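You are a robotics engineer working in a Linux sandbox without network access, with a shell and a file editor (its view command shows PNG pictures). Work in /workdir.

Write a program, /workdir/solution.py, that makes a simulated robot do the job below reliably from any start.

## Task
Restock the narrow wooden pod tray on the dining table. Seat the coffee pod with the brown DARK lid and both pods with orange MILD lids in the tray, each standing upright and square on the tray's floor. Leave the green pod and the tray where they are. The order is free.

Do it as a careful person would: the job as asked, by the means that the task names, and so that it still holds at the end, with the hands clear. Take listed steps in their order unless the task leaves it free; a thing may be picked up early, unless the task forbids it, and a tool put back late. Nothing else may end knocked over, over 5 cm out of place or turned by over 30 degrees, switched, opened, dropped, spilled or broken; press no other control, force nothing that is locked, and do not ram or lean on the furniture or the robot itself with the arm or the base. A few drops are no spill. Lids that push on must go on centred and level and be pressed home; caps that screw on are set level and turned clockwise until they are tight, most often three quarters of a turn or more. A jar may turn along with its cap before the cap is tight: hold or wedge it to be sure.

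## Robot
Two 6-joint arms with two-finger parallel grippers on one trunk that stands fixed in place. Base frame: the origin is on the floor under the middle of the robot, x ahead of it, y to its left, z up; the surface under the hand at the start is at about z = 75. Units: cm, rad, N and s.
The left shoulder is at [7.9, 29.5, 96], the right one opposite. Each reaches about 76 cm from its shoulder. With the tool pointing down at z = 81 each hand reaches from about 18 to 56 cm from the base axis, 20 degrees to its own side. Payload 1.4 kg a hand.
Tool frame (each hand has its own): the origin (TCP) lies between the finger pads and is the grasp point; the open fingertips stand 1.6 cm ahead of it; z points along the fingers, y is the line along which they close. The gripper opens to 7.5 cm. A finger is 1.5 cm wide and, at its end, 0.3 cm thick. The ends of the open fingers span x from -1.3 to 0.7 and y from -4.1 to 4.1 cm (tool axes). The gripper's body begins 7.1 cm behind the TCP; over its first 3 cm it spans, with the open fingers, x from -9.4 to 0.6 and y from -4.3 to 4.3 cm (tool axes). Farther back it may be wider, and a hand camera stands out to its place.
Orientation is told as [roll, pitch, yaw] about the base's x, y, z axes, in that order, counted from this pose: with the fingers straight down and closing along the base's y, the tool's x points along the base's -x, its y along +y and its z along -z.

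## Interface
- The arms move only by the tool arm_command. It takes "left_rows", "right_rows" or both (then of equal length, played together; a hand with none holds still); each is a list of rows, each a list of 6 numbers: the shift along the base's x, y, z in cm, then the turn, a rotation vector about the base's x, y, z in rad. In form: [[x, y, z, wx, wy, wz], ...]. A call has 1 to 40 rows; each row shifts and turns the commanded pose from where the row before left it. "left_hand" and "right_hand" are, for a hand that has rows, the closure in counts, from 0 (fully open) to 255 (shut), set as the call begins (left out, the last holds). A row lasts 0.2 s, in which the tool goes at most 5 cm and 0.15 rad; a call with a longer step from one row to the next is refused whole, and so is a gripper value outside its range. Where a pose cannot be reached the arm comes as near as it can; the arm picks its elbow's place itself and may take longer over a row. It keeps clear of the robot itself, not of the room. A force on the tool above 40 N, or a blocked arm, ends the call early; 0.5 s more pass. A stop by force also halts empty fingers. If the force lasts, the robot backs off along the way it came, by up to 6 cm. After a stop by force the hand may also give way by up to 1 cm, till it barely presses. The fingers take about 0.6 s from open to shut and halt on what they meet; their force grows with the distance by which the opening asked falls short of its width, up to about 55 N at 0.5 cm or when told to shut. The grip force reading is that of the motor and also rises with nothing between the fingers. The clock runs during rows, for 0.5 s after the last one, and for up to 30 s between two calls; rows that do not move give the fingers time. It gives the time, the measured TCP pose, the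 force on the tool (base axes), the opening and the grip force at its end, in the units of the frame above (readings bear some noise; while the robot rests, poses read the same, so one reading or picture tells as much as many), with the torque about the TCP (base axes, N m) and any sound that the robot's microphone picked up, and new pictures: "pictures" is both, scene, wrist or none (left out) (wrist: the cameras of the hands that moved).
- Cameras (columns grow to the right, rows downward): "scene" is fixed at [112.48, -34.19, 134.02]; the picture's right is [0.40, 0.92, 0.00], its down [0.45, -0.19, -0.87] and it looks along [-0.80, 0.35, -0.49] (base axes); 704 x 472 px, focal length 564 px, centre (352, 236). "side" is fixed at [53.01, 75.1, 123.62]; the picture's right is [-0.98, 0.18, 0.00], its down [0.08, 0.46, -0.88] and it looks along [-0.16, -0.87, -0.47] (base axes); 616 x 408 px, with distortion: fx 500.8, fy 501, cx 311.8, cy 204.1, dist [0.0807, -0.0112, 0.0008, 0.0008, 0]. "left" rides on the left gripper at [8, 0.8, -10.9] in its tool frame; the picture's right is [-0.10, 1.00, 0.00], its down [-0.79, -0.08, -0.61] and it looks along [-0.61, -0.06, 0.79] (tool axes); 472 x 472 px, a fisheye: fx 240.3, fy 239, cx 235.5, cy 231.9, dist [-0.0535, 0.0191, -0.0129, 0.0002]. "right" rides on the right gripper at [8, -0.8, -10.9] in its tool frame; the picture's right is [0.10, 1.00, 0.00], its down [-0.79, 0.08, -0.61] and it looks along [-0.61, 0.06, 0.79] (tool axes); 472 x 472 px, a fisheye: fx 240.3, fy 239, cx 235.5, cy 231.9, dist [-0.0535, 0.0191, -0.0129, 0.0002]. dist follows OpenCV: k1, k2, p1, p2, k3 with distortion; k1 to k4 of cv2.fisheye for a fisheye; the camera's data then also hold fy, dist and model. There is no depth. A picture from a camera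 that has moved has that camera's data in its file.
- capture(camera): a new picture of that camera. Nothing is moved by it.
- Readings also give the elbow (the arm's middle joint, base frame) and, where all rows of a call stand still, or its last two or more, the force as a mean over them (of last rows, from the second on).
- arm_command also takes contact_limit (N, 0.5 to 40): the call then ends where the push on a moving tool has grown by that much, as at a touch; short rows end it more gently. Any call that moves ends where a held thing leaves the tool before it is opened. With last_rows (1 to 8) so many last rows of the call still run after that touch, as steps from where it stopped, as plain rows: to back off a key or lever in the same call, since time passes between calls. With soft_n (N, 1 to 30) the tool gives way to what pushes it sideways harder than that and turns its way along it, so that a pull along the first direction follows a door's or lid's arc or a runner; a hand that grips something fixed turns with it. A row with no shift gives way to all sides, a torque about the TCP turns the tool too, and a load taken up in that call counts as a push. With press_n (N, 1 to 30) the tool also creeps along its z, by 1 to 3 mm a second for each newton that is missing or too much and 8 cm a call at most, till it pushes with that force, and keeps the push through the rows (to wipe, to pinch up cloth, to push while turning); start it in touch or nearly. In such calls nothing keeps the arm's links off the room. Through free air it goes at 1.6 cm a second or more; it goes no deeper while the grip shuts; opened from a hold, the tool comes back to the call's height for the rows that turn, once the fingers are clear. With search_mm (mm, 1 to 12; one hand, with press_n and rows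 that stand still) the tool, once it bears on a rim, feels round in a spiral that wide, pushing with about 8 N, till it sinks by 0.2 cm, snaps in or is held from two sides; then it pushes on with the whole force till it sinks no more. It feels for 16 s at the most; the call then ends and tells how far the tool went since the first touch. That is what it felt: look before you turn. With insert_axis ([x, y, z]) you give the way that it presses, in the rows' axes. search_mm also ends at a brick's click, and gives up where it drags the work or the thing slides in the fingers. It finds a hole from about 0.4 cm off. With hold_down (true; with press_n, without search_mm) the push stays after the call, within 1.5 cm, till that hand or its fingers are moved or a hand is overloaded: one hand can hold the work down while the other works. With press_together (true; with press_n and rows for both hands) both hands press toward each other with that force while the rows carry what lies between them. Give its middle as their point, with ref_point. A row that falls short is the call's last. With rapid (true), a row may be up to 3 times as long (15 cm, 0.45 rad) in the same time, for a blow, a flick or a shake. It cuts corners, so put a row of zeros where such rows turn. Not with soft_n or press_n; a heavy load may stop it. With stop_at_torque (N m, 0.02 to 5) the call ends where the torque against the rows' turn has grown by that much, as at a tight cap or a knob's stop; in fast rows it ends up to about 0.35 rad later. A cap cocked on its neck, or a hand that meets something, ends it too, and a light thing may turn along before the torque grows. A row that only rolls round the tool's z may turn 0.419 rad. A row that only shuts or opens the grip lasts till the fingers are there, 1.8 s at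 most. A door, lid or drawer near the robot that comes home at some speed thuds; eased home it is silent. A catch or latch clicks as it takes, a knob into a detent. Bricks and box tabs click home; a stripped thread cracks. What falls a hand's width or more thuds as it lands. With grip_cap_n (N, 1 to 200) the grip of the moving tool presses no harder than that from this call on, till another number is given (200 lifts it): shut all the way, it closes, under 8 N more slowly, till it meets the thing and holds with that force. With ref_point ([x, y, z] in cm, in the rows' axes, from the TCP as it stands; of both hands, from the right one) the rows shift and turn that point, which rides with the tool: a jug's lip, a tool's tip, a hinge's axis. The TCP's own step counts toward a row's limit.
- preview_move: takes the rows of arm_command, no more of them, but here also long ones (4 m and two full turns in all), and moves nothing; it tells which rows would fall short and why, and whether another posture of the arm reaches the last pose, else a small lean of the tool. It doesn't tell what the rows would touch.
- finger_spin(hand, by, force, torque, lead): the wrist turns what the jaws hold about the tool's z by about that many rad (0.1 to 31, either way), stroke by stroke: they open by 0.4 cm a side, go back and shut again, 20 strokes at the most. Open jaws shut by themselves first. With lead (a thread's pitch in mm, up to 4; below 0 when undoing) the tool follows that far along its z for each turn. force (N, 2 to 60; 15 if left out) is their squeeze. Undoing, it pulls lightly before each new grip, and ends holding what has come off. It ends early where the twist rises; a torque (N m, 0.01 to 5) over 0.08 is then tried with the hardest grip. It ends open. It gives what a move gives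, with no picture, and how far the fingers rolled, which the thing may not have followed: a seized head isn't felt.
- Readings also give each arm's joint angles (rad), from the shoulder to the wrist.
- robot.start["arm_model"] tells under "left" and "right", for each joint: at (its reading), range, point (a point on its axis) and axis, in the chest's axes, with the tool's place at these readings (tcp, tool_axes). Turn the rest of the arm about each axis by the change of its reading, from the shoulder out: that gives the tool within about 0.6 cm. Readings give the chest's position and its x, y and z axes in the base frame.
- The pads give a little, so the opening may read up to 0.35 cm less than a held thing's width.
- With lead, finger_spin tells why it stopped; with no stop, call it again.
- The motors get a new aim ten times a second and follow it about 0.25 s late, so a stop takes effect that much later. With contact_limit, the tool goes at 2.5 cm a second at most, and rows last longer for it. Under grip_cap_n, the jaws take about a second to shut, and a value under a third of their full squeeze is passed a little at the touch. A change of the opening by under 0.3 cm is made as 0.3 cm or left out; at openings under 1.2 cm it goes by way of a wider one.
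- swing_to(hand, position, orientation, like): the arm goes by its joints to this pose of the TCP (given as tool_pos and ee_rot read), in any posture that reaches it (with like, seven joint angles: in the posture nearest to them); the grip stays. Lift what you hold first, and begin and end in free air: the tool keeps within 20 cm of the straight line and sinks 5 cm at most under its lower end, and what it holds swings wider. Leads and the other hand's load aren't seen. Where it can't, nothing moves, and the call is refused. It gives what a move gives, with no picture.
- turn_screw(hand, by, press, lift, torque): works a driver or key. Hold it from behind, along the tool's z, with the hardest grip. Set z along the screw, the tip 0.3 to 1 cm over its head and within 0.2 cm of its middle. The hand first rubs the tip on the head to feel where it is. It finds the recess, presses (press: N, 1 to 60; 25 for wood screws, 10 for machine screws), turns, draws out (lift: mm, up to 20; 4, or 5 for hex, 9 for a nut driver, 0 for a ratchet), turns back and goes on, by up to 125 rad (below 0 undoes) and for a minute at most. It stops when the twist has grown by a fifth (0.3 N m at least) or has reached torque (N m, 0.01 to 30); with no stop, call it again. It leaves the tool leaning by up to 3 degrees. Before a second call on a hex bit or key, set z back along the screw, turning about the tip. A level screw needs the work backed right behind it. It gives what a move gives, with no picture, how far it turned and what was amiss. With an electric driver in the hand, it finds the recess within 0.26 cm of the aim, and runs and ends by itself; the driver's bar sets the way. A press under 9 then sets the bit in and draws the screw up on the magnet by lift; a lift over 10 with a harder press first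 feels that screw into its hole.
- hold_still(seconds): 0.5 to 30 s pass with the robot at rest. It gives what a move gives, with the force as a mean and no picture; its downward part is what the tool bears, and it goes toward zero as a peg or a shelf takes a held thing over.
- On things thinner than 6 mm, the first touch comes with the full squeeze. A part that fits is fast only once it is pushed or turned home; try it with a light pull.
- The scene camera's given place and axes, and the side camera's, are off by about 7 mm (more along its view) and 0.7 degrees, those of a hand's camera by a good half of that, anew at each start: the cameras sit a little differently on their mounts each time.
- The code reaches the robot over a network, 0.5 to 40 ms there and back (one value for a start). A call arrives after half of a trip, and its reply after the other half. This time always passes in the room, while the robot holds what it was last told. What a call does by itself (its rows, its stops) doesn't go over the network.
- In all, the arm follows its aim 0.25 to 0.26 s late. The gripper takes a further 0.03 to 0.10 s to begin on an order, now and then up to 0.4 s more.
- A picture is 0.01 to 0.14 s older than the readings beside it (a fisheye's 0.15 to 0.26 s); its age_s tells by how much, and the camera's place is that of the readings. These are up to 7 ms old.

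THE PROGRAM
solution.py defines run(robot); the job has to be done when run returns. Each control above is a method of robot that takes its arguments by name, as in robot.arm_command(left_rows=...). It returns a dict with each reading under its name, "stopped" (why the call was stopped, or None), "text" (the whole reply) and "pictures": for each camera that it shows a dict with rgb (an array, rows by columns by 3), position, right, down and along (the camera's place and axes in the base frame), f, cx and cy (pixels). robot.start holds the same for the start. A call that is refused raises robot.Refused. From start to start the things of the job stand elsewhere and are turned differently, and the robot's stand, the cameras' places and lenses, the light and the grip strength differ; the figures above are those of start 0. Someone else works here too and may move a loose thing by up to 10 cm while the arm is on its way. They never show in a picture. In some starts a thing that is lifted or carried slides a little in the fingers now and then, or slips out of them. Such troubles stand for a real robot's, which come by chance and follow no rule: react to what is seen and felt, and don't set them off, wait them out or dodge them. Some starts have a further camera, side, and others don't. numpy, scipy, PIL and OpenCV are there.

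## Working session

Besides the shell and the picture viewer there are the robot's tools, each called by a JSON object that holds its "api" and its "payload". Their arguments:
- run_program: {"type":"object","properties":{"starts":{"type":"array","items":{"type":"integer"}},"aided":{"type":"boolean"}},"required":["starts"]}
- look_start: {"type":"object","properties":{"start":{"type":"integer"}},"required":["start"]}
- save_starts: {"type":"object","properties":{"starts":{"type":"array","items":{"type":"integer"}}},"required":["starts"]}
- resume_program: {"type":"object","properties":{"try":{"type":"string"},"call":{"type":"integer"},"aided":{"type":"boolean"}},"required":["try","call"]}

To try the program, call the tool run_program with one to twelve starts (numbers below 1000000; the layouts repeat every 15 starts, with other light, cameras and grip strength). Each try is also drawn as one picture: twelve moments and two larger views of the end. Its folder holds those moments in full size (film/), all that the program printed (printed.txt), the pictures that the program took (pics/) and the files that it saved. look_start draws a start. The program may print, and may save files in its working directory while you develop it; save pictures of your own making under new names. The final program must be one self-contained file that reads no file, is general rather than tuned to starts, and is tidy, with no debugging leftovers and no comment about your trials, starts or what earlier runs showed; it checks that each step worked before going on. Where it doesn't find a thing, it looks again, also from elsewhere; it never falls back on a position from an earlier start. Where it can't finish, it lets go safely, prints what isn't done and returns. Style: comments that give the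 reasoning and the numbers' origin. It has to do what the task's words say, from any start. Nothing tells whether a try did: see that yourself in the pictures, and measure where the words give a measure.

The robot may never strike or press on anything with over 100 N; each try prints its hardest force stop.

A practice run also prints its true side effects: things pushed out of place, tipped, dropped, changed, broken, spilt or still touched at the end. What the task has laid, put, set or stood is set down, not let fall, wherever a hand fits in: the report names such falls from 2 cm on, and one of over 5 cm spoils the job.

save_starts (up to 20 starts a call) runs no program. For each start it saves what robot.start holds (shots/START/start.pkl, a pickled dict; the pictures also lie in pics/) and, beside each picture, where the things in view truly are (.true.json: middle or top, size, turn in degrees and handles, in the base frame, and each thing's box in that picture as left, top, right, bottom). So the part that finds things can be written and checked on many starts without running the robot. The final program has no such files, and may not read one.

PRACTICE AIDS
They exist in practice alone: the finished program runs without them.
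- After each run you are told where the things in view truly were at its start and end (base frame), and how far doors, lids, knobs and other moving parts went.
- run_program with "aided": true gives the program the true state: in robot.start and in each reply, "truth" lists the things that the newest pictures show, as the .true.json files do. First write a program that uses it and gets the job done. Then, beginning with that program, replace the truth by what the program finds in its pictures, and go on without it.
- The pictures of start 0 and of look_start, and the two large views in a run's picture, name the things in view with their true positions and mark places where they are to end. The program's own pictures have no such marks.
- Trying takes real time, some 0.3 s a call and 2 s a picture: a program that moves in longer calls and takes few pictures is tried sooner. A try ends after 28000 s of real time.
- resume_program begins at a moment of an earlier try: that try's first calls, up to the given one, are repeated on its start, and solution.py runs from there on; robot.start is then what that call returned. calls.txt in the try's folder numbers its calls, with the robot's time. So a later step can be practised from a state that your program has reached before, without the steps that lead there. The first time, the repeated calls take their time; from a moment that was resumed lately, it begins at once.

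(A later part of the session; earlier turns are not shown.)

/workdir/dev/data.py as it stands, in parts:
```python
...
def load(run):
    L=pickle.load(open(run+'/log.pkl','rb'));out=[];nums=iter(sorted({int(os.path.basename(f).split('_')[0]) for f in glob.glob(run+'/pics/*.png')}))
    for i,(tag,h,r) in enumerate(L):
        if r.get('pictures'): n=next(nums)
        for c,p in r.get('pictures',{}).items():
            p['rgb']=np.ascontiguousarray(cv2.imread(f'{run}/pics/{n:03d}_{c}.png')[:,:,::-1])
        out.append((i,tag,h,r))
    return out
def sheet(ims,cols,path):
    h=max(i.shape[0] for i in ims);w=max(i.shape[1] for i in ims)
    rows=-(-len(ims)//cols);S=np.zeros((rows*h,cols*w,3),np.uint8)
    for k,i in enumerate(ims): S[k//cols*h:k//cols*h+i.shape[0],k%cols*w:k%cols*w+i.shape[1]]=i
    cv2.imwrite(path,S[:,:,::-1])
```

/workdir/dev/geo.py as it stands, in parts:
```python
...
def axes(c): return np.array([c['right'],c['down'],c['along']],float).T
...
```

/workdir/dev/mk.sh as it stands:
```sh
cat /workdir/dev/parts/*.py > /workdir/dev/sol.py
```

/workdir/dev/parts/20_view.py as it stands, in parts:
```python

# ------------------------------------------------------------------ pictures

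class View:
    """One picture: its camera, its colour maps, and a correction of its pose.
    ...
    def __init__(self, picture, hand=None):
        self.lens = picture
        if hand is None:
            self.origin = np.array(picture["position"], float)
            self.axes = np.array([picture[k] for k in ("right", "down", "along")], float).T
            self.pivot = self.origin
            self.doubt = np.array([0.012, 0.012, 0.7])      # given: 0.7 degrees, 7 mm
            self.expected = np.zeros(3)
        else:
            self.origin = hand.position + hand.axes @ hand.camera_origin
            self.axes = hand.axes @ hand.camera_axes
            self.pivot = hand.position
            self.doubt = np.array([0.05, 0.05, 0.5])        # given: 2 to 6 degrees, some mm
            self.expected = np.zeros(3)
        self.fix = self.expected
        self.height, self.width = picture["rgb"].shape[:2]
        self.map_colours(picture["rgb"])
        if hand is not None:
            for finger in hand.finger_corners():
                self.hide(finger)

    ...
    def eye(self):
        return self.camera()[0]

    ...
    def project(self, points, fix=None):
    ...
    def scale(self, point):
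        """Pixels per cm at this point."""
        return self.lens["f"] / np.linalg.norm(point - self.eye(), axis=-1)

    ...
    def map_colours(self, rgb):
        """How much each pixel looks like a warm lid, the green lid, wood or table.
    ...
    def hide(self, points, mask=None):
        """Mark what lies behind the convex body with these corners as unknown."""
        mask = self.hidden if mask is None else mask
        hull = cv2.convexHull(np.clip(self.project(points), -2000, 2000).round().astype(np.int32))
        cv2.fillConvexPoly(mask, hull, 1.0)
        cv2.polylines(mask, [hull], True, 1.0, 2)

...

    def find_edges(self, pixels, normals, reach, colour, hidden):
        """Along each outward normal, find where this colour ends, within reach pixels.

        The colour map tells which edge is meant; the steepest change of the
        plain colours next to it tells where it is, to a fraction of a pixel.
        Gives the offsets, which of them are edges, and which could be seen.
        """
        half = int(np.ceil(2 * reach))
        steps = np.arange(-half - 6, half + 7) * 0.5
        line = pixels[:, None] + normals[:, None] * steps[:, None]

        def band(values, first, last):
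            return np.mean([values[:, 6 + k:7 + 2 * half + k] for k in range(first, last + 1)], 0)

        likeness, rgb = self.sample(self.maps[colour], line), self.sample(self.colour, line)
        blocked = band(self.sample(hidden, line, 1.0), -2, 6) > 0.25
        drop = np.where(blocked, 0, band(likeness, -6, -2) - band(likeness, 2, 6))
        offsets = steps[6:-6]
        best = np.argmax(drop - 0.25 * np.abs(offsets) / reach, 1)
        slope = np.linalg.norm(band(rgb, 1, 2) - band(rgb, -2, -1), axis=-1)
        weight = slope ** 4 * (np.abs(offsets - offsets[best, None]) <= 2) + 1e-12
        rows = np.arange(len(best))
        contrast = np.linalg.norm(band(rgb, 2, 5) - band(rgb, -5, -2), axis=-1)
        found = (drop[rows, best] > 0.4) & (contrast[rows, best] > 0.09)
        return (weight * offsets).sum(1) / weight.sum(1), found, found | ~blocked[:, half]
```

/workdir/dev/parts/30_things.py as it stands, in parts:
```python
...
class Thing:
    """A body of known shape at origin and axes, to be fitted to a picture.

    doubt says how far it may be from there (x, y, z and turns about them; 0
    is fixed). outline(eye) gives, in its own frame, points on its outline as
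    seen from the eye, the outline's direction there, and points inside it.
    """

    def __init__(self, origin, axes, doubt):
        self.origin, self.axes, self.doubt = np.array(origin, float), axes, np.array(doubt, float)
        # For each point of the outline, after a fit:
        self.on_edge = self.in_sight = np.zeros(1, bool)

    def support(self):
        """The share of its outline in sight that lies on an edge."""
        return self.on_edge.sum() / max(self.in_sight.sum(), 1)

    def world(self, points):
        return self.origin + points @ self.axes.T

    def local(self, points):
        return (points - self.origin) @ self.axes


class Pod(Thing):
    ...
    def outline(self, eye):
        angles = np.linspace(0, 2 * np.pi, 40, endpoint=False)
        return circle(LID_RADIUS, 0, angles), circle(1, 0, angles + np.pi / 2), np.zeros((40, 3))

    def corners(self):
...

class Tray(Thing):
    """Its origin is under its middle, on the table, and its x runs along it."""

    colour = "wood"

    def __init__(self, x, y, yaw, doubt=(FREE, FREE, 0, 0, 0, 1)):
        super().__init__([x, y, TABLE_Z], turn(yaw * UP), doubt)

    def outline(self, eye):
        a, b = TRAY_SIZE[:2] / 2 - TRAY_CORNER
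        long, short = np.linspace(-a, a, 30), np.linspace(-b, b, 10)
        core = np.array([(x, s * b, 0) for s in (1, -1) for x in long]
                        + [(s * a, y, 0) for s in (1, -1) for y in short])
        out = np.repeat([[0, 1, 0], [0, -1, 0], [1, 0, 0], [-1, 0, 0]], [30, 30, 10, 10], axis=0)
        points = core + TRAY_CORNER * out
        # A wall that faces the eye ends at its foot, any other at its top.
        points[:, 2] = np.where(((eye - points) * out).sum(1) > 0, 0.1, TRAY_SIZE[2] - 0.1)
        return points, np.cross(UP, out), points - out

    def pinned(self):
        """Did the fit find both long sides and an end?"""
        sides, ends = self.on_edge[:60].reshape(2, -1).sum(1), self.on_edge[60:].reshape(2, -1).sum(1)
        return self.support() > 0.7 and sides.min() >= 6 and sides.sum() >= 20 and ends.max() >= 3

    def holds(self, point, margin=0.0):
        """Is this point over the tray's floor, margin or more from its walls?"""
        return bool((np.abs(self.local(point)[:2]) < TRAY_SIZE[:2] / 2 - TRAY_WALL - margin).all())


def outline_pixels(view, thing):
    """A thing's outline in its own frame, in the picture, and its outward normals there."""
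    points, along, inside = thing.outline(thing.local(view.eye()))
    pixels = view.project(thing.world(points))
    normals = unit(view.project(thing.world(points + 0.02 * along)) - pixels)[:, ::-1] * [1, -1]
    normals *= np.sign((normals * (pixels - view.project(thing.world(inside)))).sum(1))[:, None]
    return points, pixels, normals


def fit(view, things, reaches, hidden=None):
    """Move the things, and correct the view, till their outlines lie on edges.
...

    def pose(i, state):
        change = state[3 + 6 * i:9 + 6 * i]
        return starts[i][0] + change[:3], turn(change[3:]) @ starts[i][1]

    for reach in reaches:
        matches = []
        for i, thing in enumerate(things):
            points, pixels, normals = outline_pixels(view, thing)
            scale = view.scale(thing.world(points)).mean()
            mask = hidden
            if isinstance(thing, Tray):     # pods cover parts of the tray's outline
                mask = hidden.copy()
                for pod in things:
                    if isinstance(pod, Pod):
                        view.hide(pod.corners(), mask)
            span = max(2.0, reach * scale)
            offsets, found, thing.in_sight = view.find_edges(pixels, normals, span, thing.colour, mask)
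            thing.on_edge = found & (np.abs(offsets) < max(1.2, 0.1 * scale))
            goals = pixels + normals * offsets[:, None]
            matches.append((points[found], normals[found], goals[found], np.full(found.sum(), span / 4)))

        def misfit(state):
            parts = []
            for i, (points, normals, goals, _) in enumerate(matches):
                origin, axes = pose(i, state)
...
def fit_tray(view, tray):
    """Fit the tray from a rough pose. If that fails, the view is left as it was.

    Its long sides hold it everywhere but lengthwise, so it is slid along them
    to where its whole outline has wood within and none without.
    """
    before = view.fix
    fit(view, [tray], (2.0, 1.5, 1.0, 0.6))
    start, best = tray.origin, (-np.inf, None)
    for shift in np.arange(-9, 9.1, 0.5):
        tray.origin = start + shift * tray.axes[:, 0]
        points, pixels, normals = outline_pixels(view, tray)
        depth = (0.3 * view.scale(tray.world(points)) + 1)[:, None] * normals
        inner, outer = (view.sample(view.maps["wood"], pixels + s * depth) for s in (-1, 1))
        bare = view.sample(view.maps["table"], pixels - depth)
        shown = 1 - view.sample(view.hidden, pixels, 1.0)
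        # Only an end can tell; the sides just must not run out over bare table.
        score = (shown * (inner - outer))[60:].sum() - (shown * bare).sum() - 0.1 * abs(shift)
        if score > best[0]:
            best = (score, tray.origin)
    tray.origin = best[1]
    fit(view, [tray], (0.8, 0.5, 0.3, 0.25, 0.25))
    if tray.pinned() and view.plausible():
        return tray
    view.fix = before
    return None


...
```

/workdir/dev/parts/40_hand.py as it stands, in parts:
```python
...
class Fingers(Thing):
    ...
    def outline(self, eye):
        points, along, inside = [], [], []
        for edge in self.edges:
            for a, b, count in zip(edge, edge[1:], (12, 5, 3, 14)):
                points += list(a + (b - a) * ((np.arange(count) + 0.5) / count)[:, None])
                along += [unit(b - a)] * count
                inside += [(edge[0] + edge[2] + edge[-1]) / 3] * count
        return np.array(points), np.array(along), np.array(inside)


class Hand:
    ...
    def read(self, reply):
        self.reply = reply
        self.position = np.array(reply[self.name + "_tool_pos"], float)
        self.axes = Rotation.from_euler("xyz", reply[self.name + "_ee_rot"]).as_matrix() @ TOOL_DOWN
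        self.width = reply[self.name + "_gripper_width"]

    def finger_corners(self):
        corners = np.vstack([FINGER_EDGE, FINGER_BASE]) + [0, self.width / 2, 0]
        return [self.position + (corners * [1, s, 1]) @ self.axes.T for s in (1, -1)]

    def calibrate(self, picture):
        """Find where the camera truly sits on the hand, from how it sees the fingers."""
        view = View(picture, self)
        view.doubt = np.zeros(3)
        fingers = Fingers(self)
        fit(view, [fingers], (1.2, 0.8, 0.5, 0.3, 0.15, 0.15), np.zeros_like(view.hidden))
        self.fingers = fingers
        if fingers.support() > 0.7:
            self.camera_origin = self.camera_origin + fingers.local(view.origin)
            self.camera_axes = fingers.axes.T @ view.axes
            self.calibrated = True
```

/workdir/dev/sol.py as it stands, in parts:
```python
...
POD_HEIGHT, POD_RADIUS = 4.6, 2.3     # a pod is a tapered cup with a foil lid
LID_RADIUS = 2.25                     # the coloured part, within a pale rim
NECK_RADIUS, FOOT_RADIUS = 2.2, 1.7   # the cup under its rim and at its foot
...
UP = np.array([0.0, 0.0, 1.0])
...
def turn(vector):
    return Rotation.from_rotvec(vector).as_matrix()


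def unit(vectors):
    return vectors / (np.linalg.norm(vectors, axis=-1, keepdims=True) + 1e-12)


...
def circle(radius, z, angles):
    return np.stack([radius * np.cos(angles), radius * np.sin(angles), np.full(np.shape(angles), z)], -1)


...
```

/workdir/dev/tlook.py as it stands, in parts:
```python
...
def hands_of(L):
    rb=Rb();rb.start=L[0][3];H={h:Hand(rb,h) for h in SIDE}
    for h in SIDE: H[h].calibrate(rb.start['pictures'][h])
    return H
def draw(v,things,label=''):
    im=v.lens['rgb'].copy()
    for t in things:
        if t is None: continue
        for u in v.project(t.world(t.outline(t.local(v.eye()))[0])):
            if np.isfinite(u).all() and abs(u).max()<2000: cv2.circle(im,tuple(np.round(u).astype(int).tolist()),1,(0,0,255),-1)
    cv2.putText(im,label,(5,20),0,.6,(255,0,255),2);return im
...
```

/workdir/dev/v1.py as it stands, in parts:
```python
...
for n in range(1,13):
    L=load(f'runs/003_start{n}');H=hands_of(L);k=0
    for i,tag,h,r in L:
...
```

View /workdir/dev/m0.png

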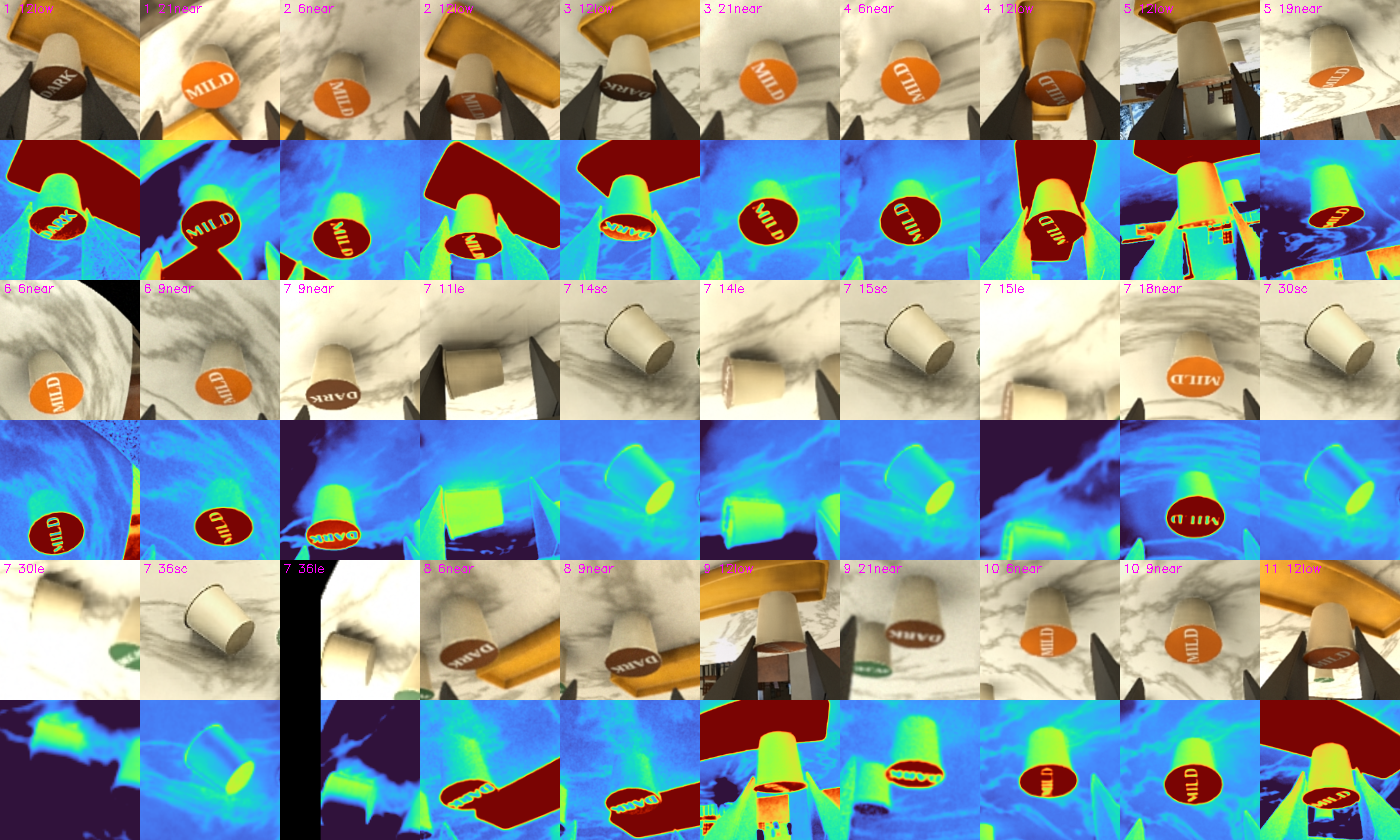

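```bash
cd /workdir; python3 - <<'EOF'
import re
def sub(path,a,b,n=1):
    s=open(path).read();assert s.count(a)>=1,(path,a);open(path,'w').write(s.replace(a,b) if n==0 else s.replace(a,b,n))
V='dev/parts/20_view.py';T='dev/parts/30_things.py';H='dev/parts/40_hand.py'
sub(V,'''            self.doubt = np.array([0.012, 0.012, 0.7])      # given: 0.7 degrees, 7 mm
            self.expected = np.zeros(3)
''','''            self.doubt = np.array([0.012, 0.012, 0.7])      # given: 0.7 degrees, 7 mm
''')
sub(V,'''            self.expected = np.zeros(3)
        self.fix = self.expected
        self.height, self.width = picture["rgb"].shape[:2]
        self.map_colours(picture["rgb"])
        if hand is not None:
            for finger in hand.finger_corners():
                self.hide(finger)

    def camera(self, fix=None):
        fix = self.fix if fix is None else fix
        tilt = turn([fix[0], fix[1], 0.0])
        return self.pivot + tilt @ (self.origin - self.pivot) + fix[2] * UP, tilt @ self.axes
''','''        self.fix = self.expected = np.zeros(3)
        self.map_colours(picture["rgb"])
        self.fingers = np.zeros_like(self.hidden)
        for finger in hand.finger_corners() if hand is not None else []:
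            self.hide(finger, self.fingers)
        self.hidden = np.maximum(self.hidden, self.fingers)

    def follow(self, earlier):
        """Begin with an earlier view's correction: a short move changes it little."""
        self.fix = self.expected = earlier.fix
        self.doubt = np.array([0.025, 0.025, 0.4])

    def corrected(self, origin, axes, fix=None):
        """The true pose of something that rides with the camera and is read to be here."""
        fix = self.fix if fix is None else fix
        tilt = turn([fix[0], fix[1], 0.0])
        return self.pivot + tilt @ (origin - self.pivot) + fix[2] * UP, tilt @ axes

    def camera(self, fix=None):
        return self.corrected(self.origin, self.axes, fix)
''')
sub(V,'''    def find_edges(self, pixels, normals, reach, colour, hidden):
        """Along each outward normal, find where this colour ends, within reach pixels.

        The colour map tells which edge is meant; the steepest change of the
        plain colours next to it tells where it is, to a fraction of a pixel.
        Gives the offsets, which of them are edges, and which could be seen.
''','''    def find_edges(self, pixels, normals, reach, colour, plain, hidden):
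        """Along each outward normal, find where this colour ends, within reach pixels.

        The colour map tells which edge is meant; at the points marked plain, any
        clear edge will do. The steepest change next to it tells where it is, to
        a fraction of a pixel. Gives the offsets, which of them are edges, and
        which could be seen.
''')
sub(V,'''        drop = np.where(blocked, 0, band(likeness, -6, -2) - band(likeness, 2, 6))
        offsets = steps[6:-6]
        best = np.argmax(drop - 0.25 * np.abs(offsets) / reach, 1)
        slope = np.linalg.norm(band(rgb, 1, 2) - band(rgb, -2, -1), axis=-1)
        weight = slope ** 4 * (np.abs(offsets - offsets[best, None]) <= 2) + 1e-12
        rows = np.arange(len(best))
        contrast = np.linalg.norm(band(rgb, 2, 5) - band(rgb, -5, -2), axis=-1)
''','''        slope = np.linalg.norm(band(rgb, 1, 2) - band(rgb, -2, -1), axis=-1)
        contrast = np.linalg.norm(band(rgb, 2, 5) - band(rgb, -5, -2), axis=-1)
        drop = np.where(np.reshape(plain, (-1, 1)), slope / (slope + 0.07),
                        band(likeness, -6, -2) - band(likeness, 2, 6)) * ~blocked
        offsets = steps[6:-6]
        best = np.argmax(drop - 0.25 * np.abs(offsets) / reach, 1)
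        weight = slope ** 4 * (np.abs(offsets - offsets[best, None]) <= 2) + 1e-12
        rows = np.arange(len(best))
''')
sub(T,'''    seen from the eye, the outline's direction there, and points inside it.
''','''    seen from the eye, the outline's direction there, points inside it, and
    which of them are plain edges that no colour map shows.
''')
sub(T,'''        return circle(LID_RADIUS, 0, angles), circle(1, 0, angles + np.pi / 2), np.zeros((40, 3))
''','''        return circle(LID_RADIUS, 0, angles), circle(1, 0, angles + np.pi / 2), np.zeros((40, 3)), False
''')
sub(T,'''class Tray(Thing):''','''class WholePod(Pod):
    """A pod fitted by its cup as well: for close views, where the lid may be edge-on."""

    def outline(self, eye):
        taper = (NECK_RADIUS - FOOT_RADIUS) / POD_HEIGHT
        facing = np.arctan2(eye[1], eye[0])
        # The cup's side is seen within this angle of the part that faces the eye.
        half = np.arccos(np.clip((NECK_RADIUS + taper * eye[2]) / np.hypot(eye[0], eye[1]), -1, 1))
        depths = np.linspace(-0.7, 0.4 - POD_HEIGHT, 10)
        parts = []
        for angle in (facing - half, facing + half) if 0.6 < half < 2.6 else ():
            side = circle(NECK_RADIUS + taper * depths, 0, np.full(10, angle)) + depths[:, None] * UP
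            parts.append((side, np.tile(unit(side[0] - side[-1]), (10, 1)), depths[:, None] * UP))
        # The outline follows an end's near arc, or its far arc if that end faces the eye.
        near, far = (middle + np.linspace(-0.8, 0.8, 14) * width
                     for middle, width in ((facing, half), (facing + np.pi, np.pi - half)))
        lid_shows = eye[2] > 0.2 * np.linalg.norm(eye)
        ends = [(FOOT_RADIUS, -POD_HEIGHT, far if eye[2] < -POD_HEIGHT else near)] if half > 0.6 else []
        if not lid_shows:
            ends.append((POD_RADIUS, 0, far if eye[2] > 0 else near))
        for radius, z, angles in ends:
            parts.append((circle(radius, z, angles), circle(1, 0, angles + np.pi / 2),
                          np.tile(-POD_HEIGHT / 2 * UP, (14, 1))))
        plain = sum(len(part[0]) for part in parts)
        if lid_shows:
            parts.append(super().outline(eye)[:3])
        points, along, inside = map(np.vstack, zip(*parts))
        return points, along, inside, np.arange(len(points)) < plain


class Tray(Thing):''')
sub(T,"return points, np.cross(UP, out), points - out\n","return points, np.cross(UP, out), points - out, False\n")
sub(T,'''    """A thing's outline in its own frame, in the picture, and its outward normals there."""
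    points, along, inside = thing''','''    """A thing's outline in its own frame and in the picture, its outward normals, its plain points."""
    points, along, inside, plain = thing''')
sub(T,"    return points, pixels, normals\n","    return points, pixels, normals, plain\n")
sub(T,"            points, pixels, normals = outline_pixels(view, thing)","            points, pixels, normals, plain = outline_pixels(view, thing)")
sub(T,"span, thing.colour, mask)","span, thing.colour, plain, mask)")
sub(T,"        points, pixels, normals = outline_pixels(view, tray)","        points, pixels, normals, _ = outline_pixels(view, tray)")
sub(H,"np.array(along), np.array(inside)","np.array(along), np.array(inside), False")
sub(H,"        self.fingers = fingers\n","")
EOF
sh dev/mk.sh; cat > dev/theld.py <<'EOF'
import sys;sys.path.insert(0,'dev')
from data import *
import sol;from sol import *
from tlook import hands_of,draw
np.set_printoptions(precision=2,suppress=True,linewidth=200)
ims=[];offs={}
def crop(v,im,p,label):
    u=v.project(p);s=v.scale(p)*4.5
    M=np.array([[70/s,0,70-u[0]*70/s],[0,70/s,70-u[1]*70/s]])
    a=cv2.warpAffine(im,M,(140,140),flags=cv2.INTER_AREA);cv2.putText(a,label,(3,12),0,.4,(255,0,255),1);return a
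for n in range(1,13):
    L=load(f'runs/003_start{n}');H=hands_of(L);line=[]
    for i,tag,h,r in L:
        if tag not in('grip','lift','over','low','lower','down'): continue
        hd=H[h];hd.read(r)
        if hd.width<3: continue
        v=View(r['pictures'][h],hd);v.doubt=np.zeros(3)
        if tag=='grip':
            if line: print(n,*line)
            line=[];o=np.array([0,0,-.8]);A=hd.axes.T
        p=WholePod(hd.position+hd.axes@o,'warm',hd.axes@A,[.5]*3+[.15,.15,0])
        fit(v,[p],(1.0,.7,.4,.25,.15,.15),v.fingers)
        o=(p.origin-hd.position)@hd.axes;A=hd.axes.T@p.axes
        a=A[:,2];line.append(f"|{o[0]:5.2f}{o[1]:5.2f}{o[2]:6.2f} {np.degrees(np.arctan2(-a[0],-a[2])):3.0f}{np.degrees(np.arcsin(a[1])):3.0f} {p.support():.1f}")
        if tag in('grip','low'): ims.append(crop(v,draw(v,[p]),p.world(-2.3*UP),f'{n} {i}'))
        pts,px,nm,plain=outline_pixels(v,p);of,found,_=v.find_edges(px,nm,3,'warm',plain,v.fingers);sc=v.scale(p.origin)
        for q,e,f,pl in zip(pts,of,found,plain):
            if f: offs.setdefault((round(q[2],1),bool(pl)),[]).append(e/sc)
    print(n,*line)
for k in sorted(offs): print(k,len(offs[k]),np.round(np.percentile(offs[k],[25,50,75]),2))
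sheet(ims,10,'dev/m0.png')
EOF
OMP_NUM_THREADS=1 python3 dev/theld.py
```

```text
1 |-0.28 0.02 -0.27  15 -1 0.9 |-0.33-0.00 -0.19  15 -1 0.9 |-0.30 0.00 -0.23  15 -1 0.9 |-0.31 0.01 -0.21  15 -1 1.0 |-0.32 0.01 -0.21  15 -1 1.0 |-0.32 0.01 -0.21  15 -1 1.0
1 |-0.29-0.03 -0.71  10 -0 0.8 |-0.28-0.05 -0.72  10  1 0.9 |-0.32-0.01 -0.65  10 -0 0.9 |-0.31-0.01 -0.67  10  0 1.0 |-0.32-0.01 -0.67  10  0 1.0 |-0.32-0.01 -0.68  10 -0 0.9
1 |-0.72-0.02 -0.89  19 -0 0.9 |-0.76-0.01 -0.84  19 -0 0.9 |-0.75-0.03 -0.84  19  0 1.0 |-0.74-0.02 -0.85  19  0 1.0 |-0.74-0.02 -0.86  19 -0 0.8 |-0.72-0.01 -0.91  20 -0 0.9
2 |-0.53-0.31 -1.52  20  3 0.6 |-0.34-0.09 -1.80  19 -1 0.6 |-0.93-0.02 -1.20  16 -3 0.9 |-0.99 0.00 -1.14  16 -3 1.0 |-0.98 0.01 -1.16  16 -3 1.0 |-1.00 0.01 -1.13  16 -3 0.9
2 | 0.06-0.16 -0.83  41 -1 0.2 | 0.19-0.11 -0.86  43  3 0.2 | 0.13-0.12 -0.72  43 -0 0.4 | 0.78-0.26 -0.49  46 -3 0.2 | 0.73-0.25 -0.54  46 -1 0.2 | 0.65-0.25 -0.57  46 -0 0.2
2 |-0.22 0.00 -0.49  18 -1 0.9 |-0.26-0.02 -0.44  18 -1 0.9 |-0.25-0.01 -0.45  18 -1 1.0 |-0.25 0.00 -0.45  18 -1 0.9 |-0.26-0.00 -0.44  18 -1 1.0 |-0.26-0.01 -0.48  18 -2 1.0
3 |-0.26 0.00 -0.46  23 -1 0.9 |-0.33 0.00 -0.36  23 -1 1.0 |-0.28-0.00 -0.42  23 -0 0.9 |-0.28 0.01 -0.43  23 -1 1.0 |-0.29 0.02 -0.42  23 -1 1.0 |-0.29 0.03 -0.43  23 -1 1.0
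3 |-0.17-0.03 -0.77  11  1 0.9 |-0.20-0.03 -0.75  11  1 0.8 |-0.17-0.03 -0.77  11  1 0.9 |-0.18-0.03 -0.75  11  1 1.0 |-0.19-0.03 -0.76  11  2 1.0 |-0.20-0.03 -0.78  11  2 0.9
3 |-0.23-0.02 -0.83  15  2 1.0 |-0.30-0.05 -0.75  15  2 0.9 |-0.22-0.03 -1.03  14  1 1.0 |-0.19-0.04 -1.06  14  1 0.9 |-0.19-0.04 -1.06  14  1 1.0 |-0.19-0.03 -1.10  16  2 0.9
4 |-0.31-0.02 -1.09  11  0 0.9 |-0.34-0.02 -1.06  11  1 0.9 |-0.33-0.01 -1.07  11  1 1.0 |-0.33-0.01 -1.08  11  1 1.0 |-0.34-0.01 -1.07  11  1 1.0 |-0.33-0.01 -1.09  12  1 0.9
4 |-0.46 0.02 -0.89   9 -2 0.9 |-0.46 0.02 -0.89   9 -2 0.8 |-0.49 0.00 -0.85   9 -2 0.9 |-0.49 0.01 -0.85   9 -2 1.0 |-0.50 0.01 -0.85   9 -2 1.0 |-0.49 0.01 -0.86   9 -2 1.0
4 |-0.77-0.02 -0.95  30  1 0.7 |-0.84-0.01 -0.86  30  1 1.0 |-0.80-0.03 -0.90  31  1 1.0 |-0.81-0.02 -0.90  31  1 0.9 |-0.82-0.01 -0.89  30  1 0.7 |-0.68-0.06 -1.05  32  1 0.7
5 | 0.23-0.14 -0.60  45  3 0.7 | 0.21-0.06 -0.37  44  5 0.9 | 0.15-0.05 -0.28  44  5 1.0 | 0.16-0.11 -0.26  43  4 0.9 | 0.15-0.10 -0.30  44  4 0.9 |-0.20-0.01 -0.47  48  5 0.8
5 | 0.38-0.12 -0.55  50  3 0.5 | 0.57-0.20 -0.31  54  3 0.7 | 0.16-0.08  0.19  52  3 0.8 | 0.10-0.03  0.44  53  4 0.9 | 0.21-0.12  0.43  49  3 0.8 |-0.39 0.05  0.10  53  4 0.8
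5 |-0.70 0.02 -1.29  23 -1 0.9 |-0.74 0.01 -1.26  22 -1 0.8 |-0.74 0.05 -1.24  23 -1 0.9 |-0.73 0.04 -1.26  23 -1 0.9 |-0.73 0.03 -1.27  23 -1 1.0 |-0.73 0.03 -1.28  23 -1 1.0
6 | 0.09 0.41 -0.68  28  3 0.3 | 0.14 0.45 -0.54  28  2 0.3 |-0.33 0.46 -0.65  18 -1 0.2 |-1.32 0.17 -1.45  17 -1 0.8 |-1.51 0.03 -1.43  21 -3 1.0 |-1.64 0.01 -1.84  19 -3 1.0
6 |-0.28-0.00 -0.50  23 -1 0.9 |-0.33-0.03 -0.42  23 -1 0.8 |-0.38-0.04 -0.35  23 -0 0.7 |-0.31-0.01 -0.44  23 -1 0.9 |-0.32-0.00 -0.43  23 -1 1.0 |-0.32-0.01 -0.43  24 -1 1.0
6 | 0.07 0.03 -0.88  28 -1 0.9 | 0.04-0.00 -0.86  28 -1 1.0 | 0.33-0.00 -0.61  24 -0 1.0 | 0.31 0.00 -0.59  23  0 1.0 | 0.32 0.01 -0.59  24 -0 0.9 | 0.32 0.01 -0.62  27 -0 0.9
7 |-0.49-0.26 -1.56  19  5 0.5 |-0.85-0.02 -1.32  14 -0 1.0 |-0.81-0.01 -1.36  15 -1 0.8 |-0.83-0.01 -1.34  15 -0 0.9 |-0.85-0.01 -1.32  15 -0 1.0 |-0.83-0.01 -1.34  15 -0 1.0
7 |-0.11-0.28 -0.81  28 -0 0.2 |-0.35-0.28 -0.85  25 -1 0.4 |-1.11-0.08 -1.67  24  1 0.9 |-1.25-0.04 -1.55  24  1 1.0 |-1.27-0.03 -1.53  24  0 1.0 |-1.26-0.04 -1.58  25  0 0.9
8 | 0.13 0.15 -0.76  37  1 0.2 | 0.27-0.45 -0.63  38  6 0.3 | 0.04-0.38 -0.96  33  9 0.4 |-0.24-0.20 -1.43  29  7 0.3 |-1.27-0.01 -1.28  31  2 0.9 |-1.32 0.04 -1.23  32  2 0.9
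8 |-0.42-0.04 -0.20  41  2 0.9 |-0.45-0.04 -0.15  41  2 0.8 |-0.46-0.01 -0.15  41  2 0.9 |-0.38-0.01 -0.31  40  2 0.9 |-0.44-0.02 -0.19  41  2 0.8 |-0.44-0.02 -0.21  41  2 0.7
8 |-0.74-0.01 -0.57  30  2 0.8 |-0.80-0.03 -0.45  31  2 0.9 |-0.78-0.00 -0.51  31  1 0.9 |-0.79-0.01 -0.47  31  1 1.0 |-0.80-0.01 -0.46  31  2 0.9 |-0.81-0.00 -0.44  31  2 0.9
9 |-0.05-0.03  0.18  42 -0 0.8 |-0.12-0.04  0.33  42 -1 1.0 |-0.14-0.02  0.36  42 -0 0.8 |-0.09-0.06  0.29  42 -1 0.9 |-0.09-0.01  0.28  42 -1 0.9 |-0.21-0.03  0.44  42 -0 0.8
9 |-0.58 0.00 -0.73  26  1 0.9 |-0.67-0.02 -0.62  26  1 0.9 |-0.71 0.00 -0.56  26  1 0.8 |-0.64 0.01 -0.65  26  1 1.0 |-0.66 0.01 -0.62  26  1 1.0 |-0.65 0.01 -0.64  26  1 1.0
9 |-0.59 0.06 -0.22  38  2 0.8 |-0.64-0.00 -0.34  36  1 0.9 |-0.62 0.04 -0.36  36  1 0.8 |-0.61 0.04 -0.36  36  1 1.0 |-0.65 0.04 -0.37  35  1 0.8 |-0.59 0.02 -0.42  36  1 0.6
10 |-0.67-0.01 -0.77  21 -2 0.8 |-0.68-0.04 -0.76  21 -2 0.8 |-0.72-0.00 -0.72  21 -2 1.0 |-0.69-0.02 -0.76  21 -2 1.0 |-0.70-0.03 -0.74  21 -2 1.0 |-0.69-0.03 -0.76  22 -2 0.9
10 |-0.55 0.03 -0.54  51 -0 0.9 |-0.66 0.03 -0.26  53 -1 1.0 |-0.75-0.06 -0.01  55 -2 1.0 |-0.77-0.05  0.07  56 -2 1.0 |-1.08-0.11  0.07  50 -3 0.7 |-1.70-0.28 -0.07  54 -3 0.6
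10 |-0.27-0.02 -0.70  10 -1 0.8 |-0.31-0.01 -0.63  10 -1 0.6 |-0.31 0.00 -0.62  10 -1 0.9 |-0.32-0.01 -0.62  10 -1 0.9 |-0.30-0.01 -0.64  10 -1 1.0 |-0.30-0.01 -0.67  11 -1 1.0
11 |-0.70-0.02 -1.04  25 -1 0.8 |-0.83-0.01 -0.91  25 -1 1.0 |-0.73 0.05 -1.01  25 -2 0.8 |-0.80 0.00 -0.94  25 -1 1.0 |-0.82-0.02 -0.93  25 -1 1.0 |-0.81-0.01 -0.96  26 -1 0.9
11 | 0.02 0.02 -0.85  -1  0 0.8 | 0.04 0.01 -0.87  -1  1 0.8 | 0.05 0.02 -0.88  -1  1 1.0 | 0.05 0.03 -0.88  -1  1 0.9 | 0.05 0.03 -0.90  -1  1 0.9 | 0.07 0.02 -0.93  -1  0 0.9
11 |-0.35 0.02 -1.00   9 -0 0.9 |-0.32 0.02 -1.03   9 -0 0.8 |-0.35 0.00 -1.00   9 -1 0.9 |-0.35 0.01 -1.00   9 -0 1.0 |-0.37 0.01 -0.97   9 -0 1.0 |-0.37 0.01 -0.98   9 -0 1.0
12 |-0.30-0.01 -0.28  24 -1 0.8 |-0.36-0.02 -0.21  24 -1 0.7 |-0.18-0.04 -0.43  25 -1 0.7 |-0.34-0.02 -0.24  24 -1 0.9 |-0.35-0.01 -0.22  24 -1 1.0 |-0.34-0.02 -0.24  24 -1 0.9
12 |-0.47 0.00 -0.78   8  0 0.9 |-0.51-0.01 -0.73   8  1 0.9 |-0.48 0.00 -0.76   8  0 1.0 |-0.49 0.00 -0.74   8  0 0.9 |-0.48-0.00 -0.77   8  0 1.0 |-0.47-0.00 -0.81   8 -0 1.0
12 | 0.27 0.15 -0.74  22 -0 0.2 | 0.69 0.56 -0.56  27  0 0.2 | 0.63 0.59 -0.56  27 -0 0.1 | 0.33 0.43 -0.67  22 -2 0.2 |-0.07 0.53 -0.86  15  2 0.2 | 0.12 0.59 -0.77  17  6 0.2
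(np.float64(-4.6), True) 2519 [-0.    0.    0.01]
(np.float64(-4.2), True) 347 [-0.01  0.    0.01]
(np.float64(-3.8), True) 353 [-0.02 -0.    0.  ]
(np.float64(-3.4), True) 359 [-0.03 -0.01 -0.  ]
(np.float64(-3.0), True) 366 [-0.04 -0.02 -0.01]
(np.float64(-2.6), True) 353 [-0.04 -0.02 -0.01]
(np.float64(-2.3), True) 346 [-0.05 -0.03 -0.01]
(np.float64(-1.9), True) 316 [-0.06 -0.04 -0.02]
(np.float64(-1.5), True) 208 [-0.07 -0.04 -0.02]
(np.float64(-1.1), True) 107 [-0.1  -0.06 -0.03]
(np.float64(-0.7), True) 37 [-0.09 -0.03 -0.  ]
(np.float64(0.0), False) 3872 [-0.01  0.    0.01]
(np.float64(0.0), True) 168 [-0.02 -0.    0.02]
```

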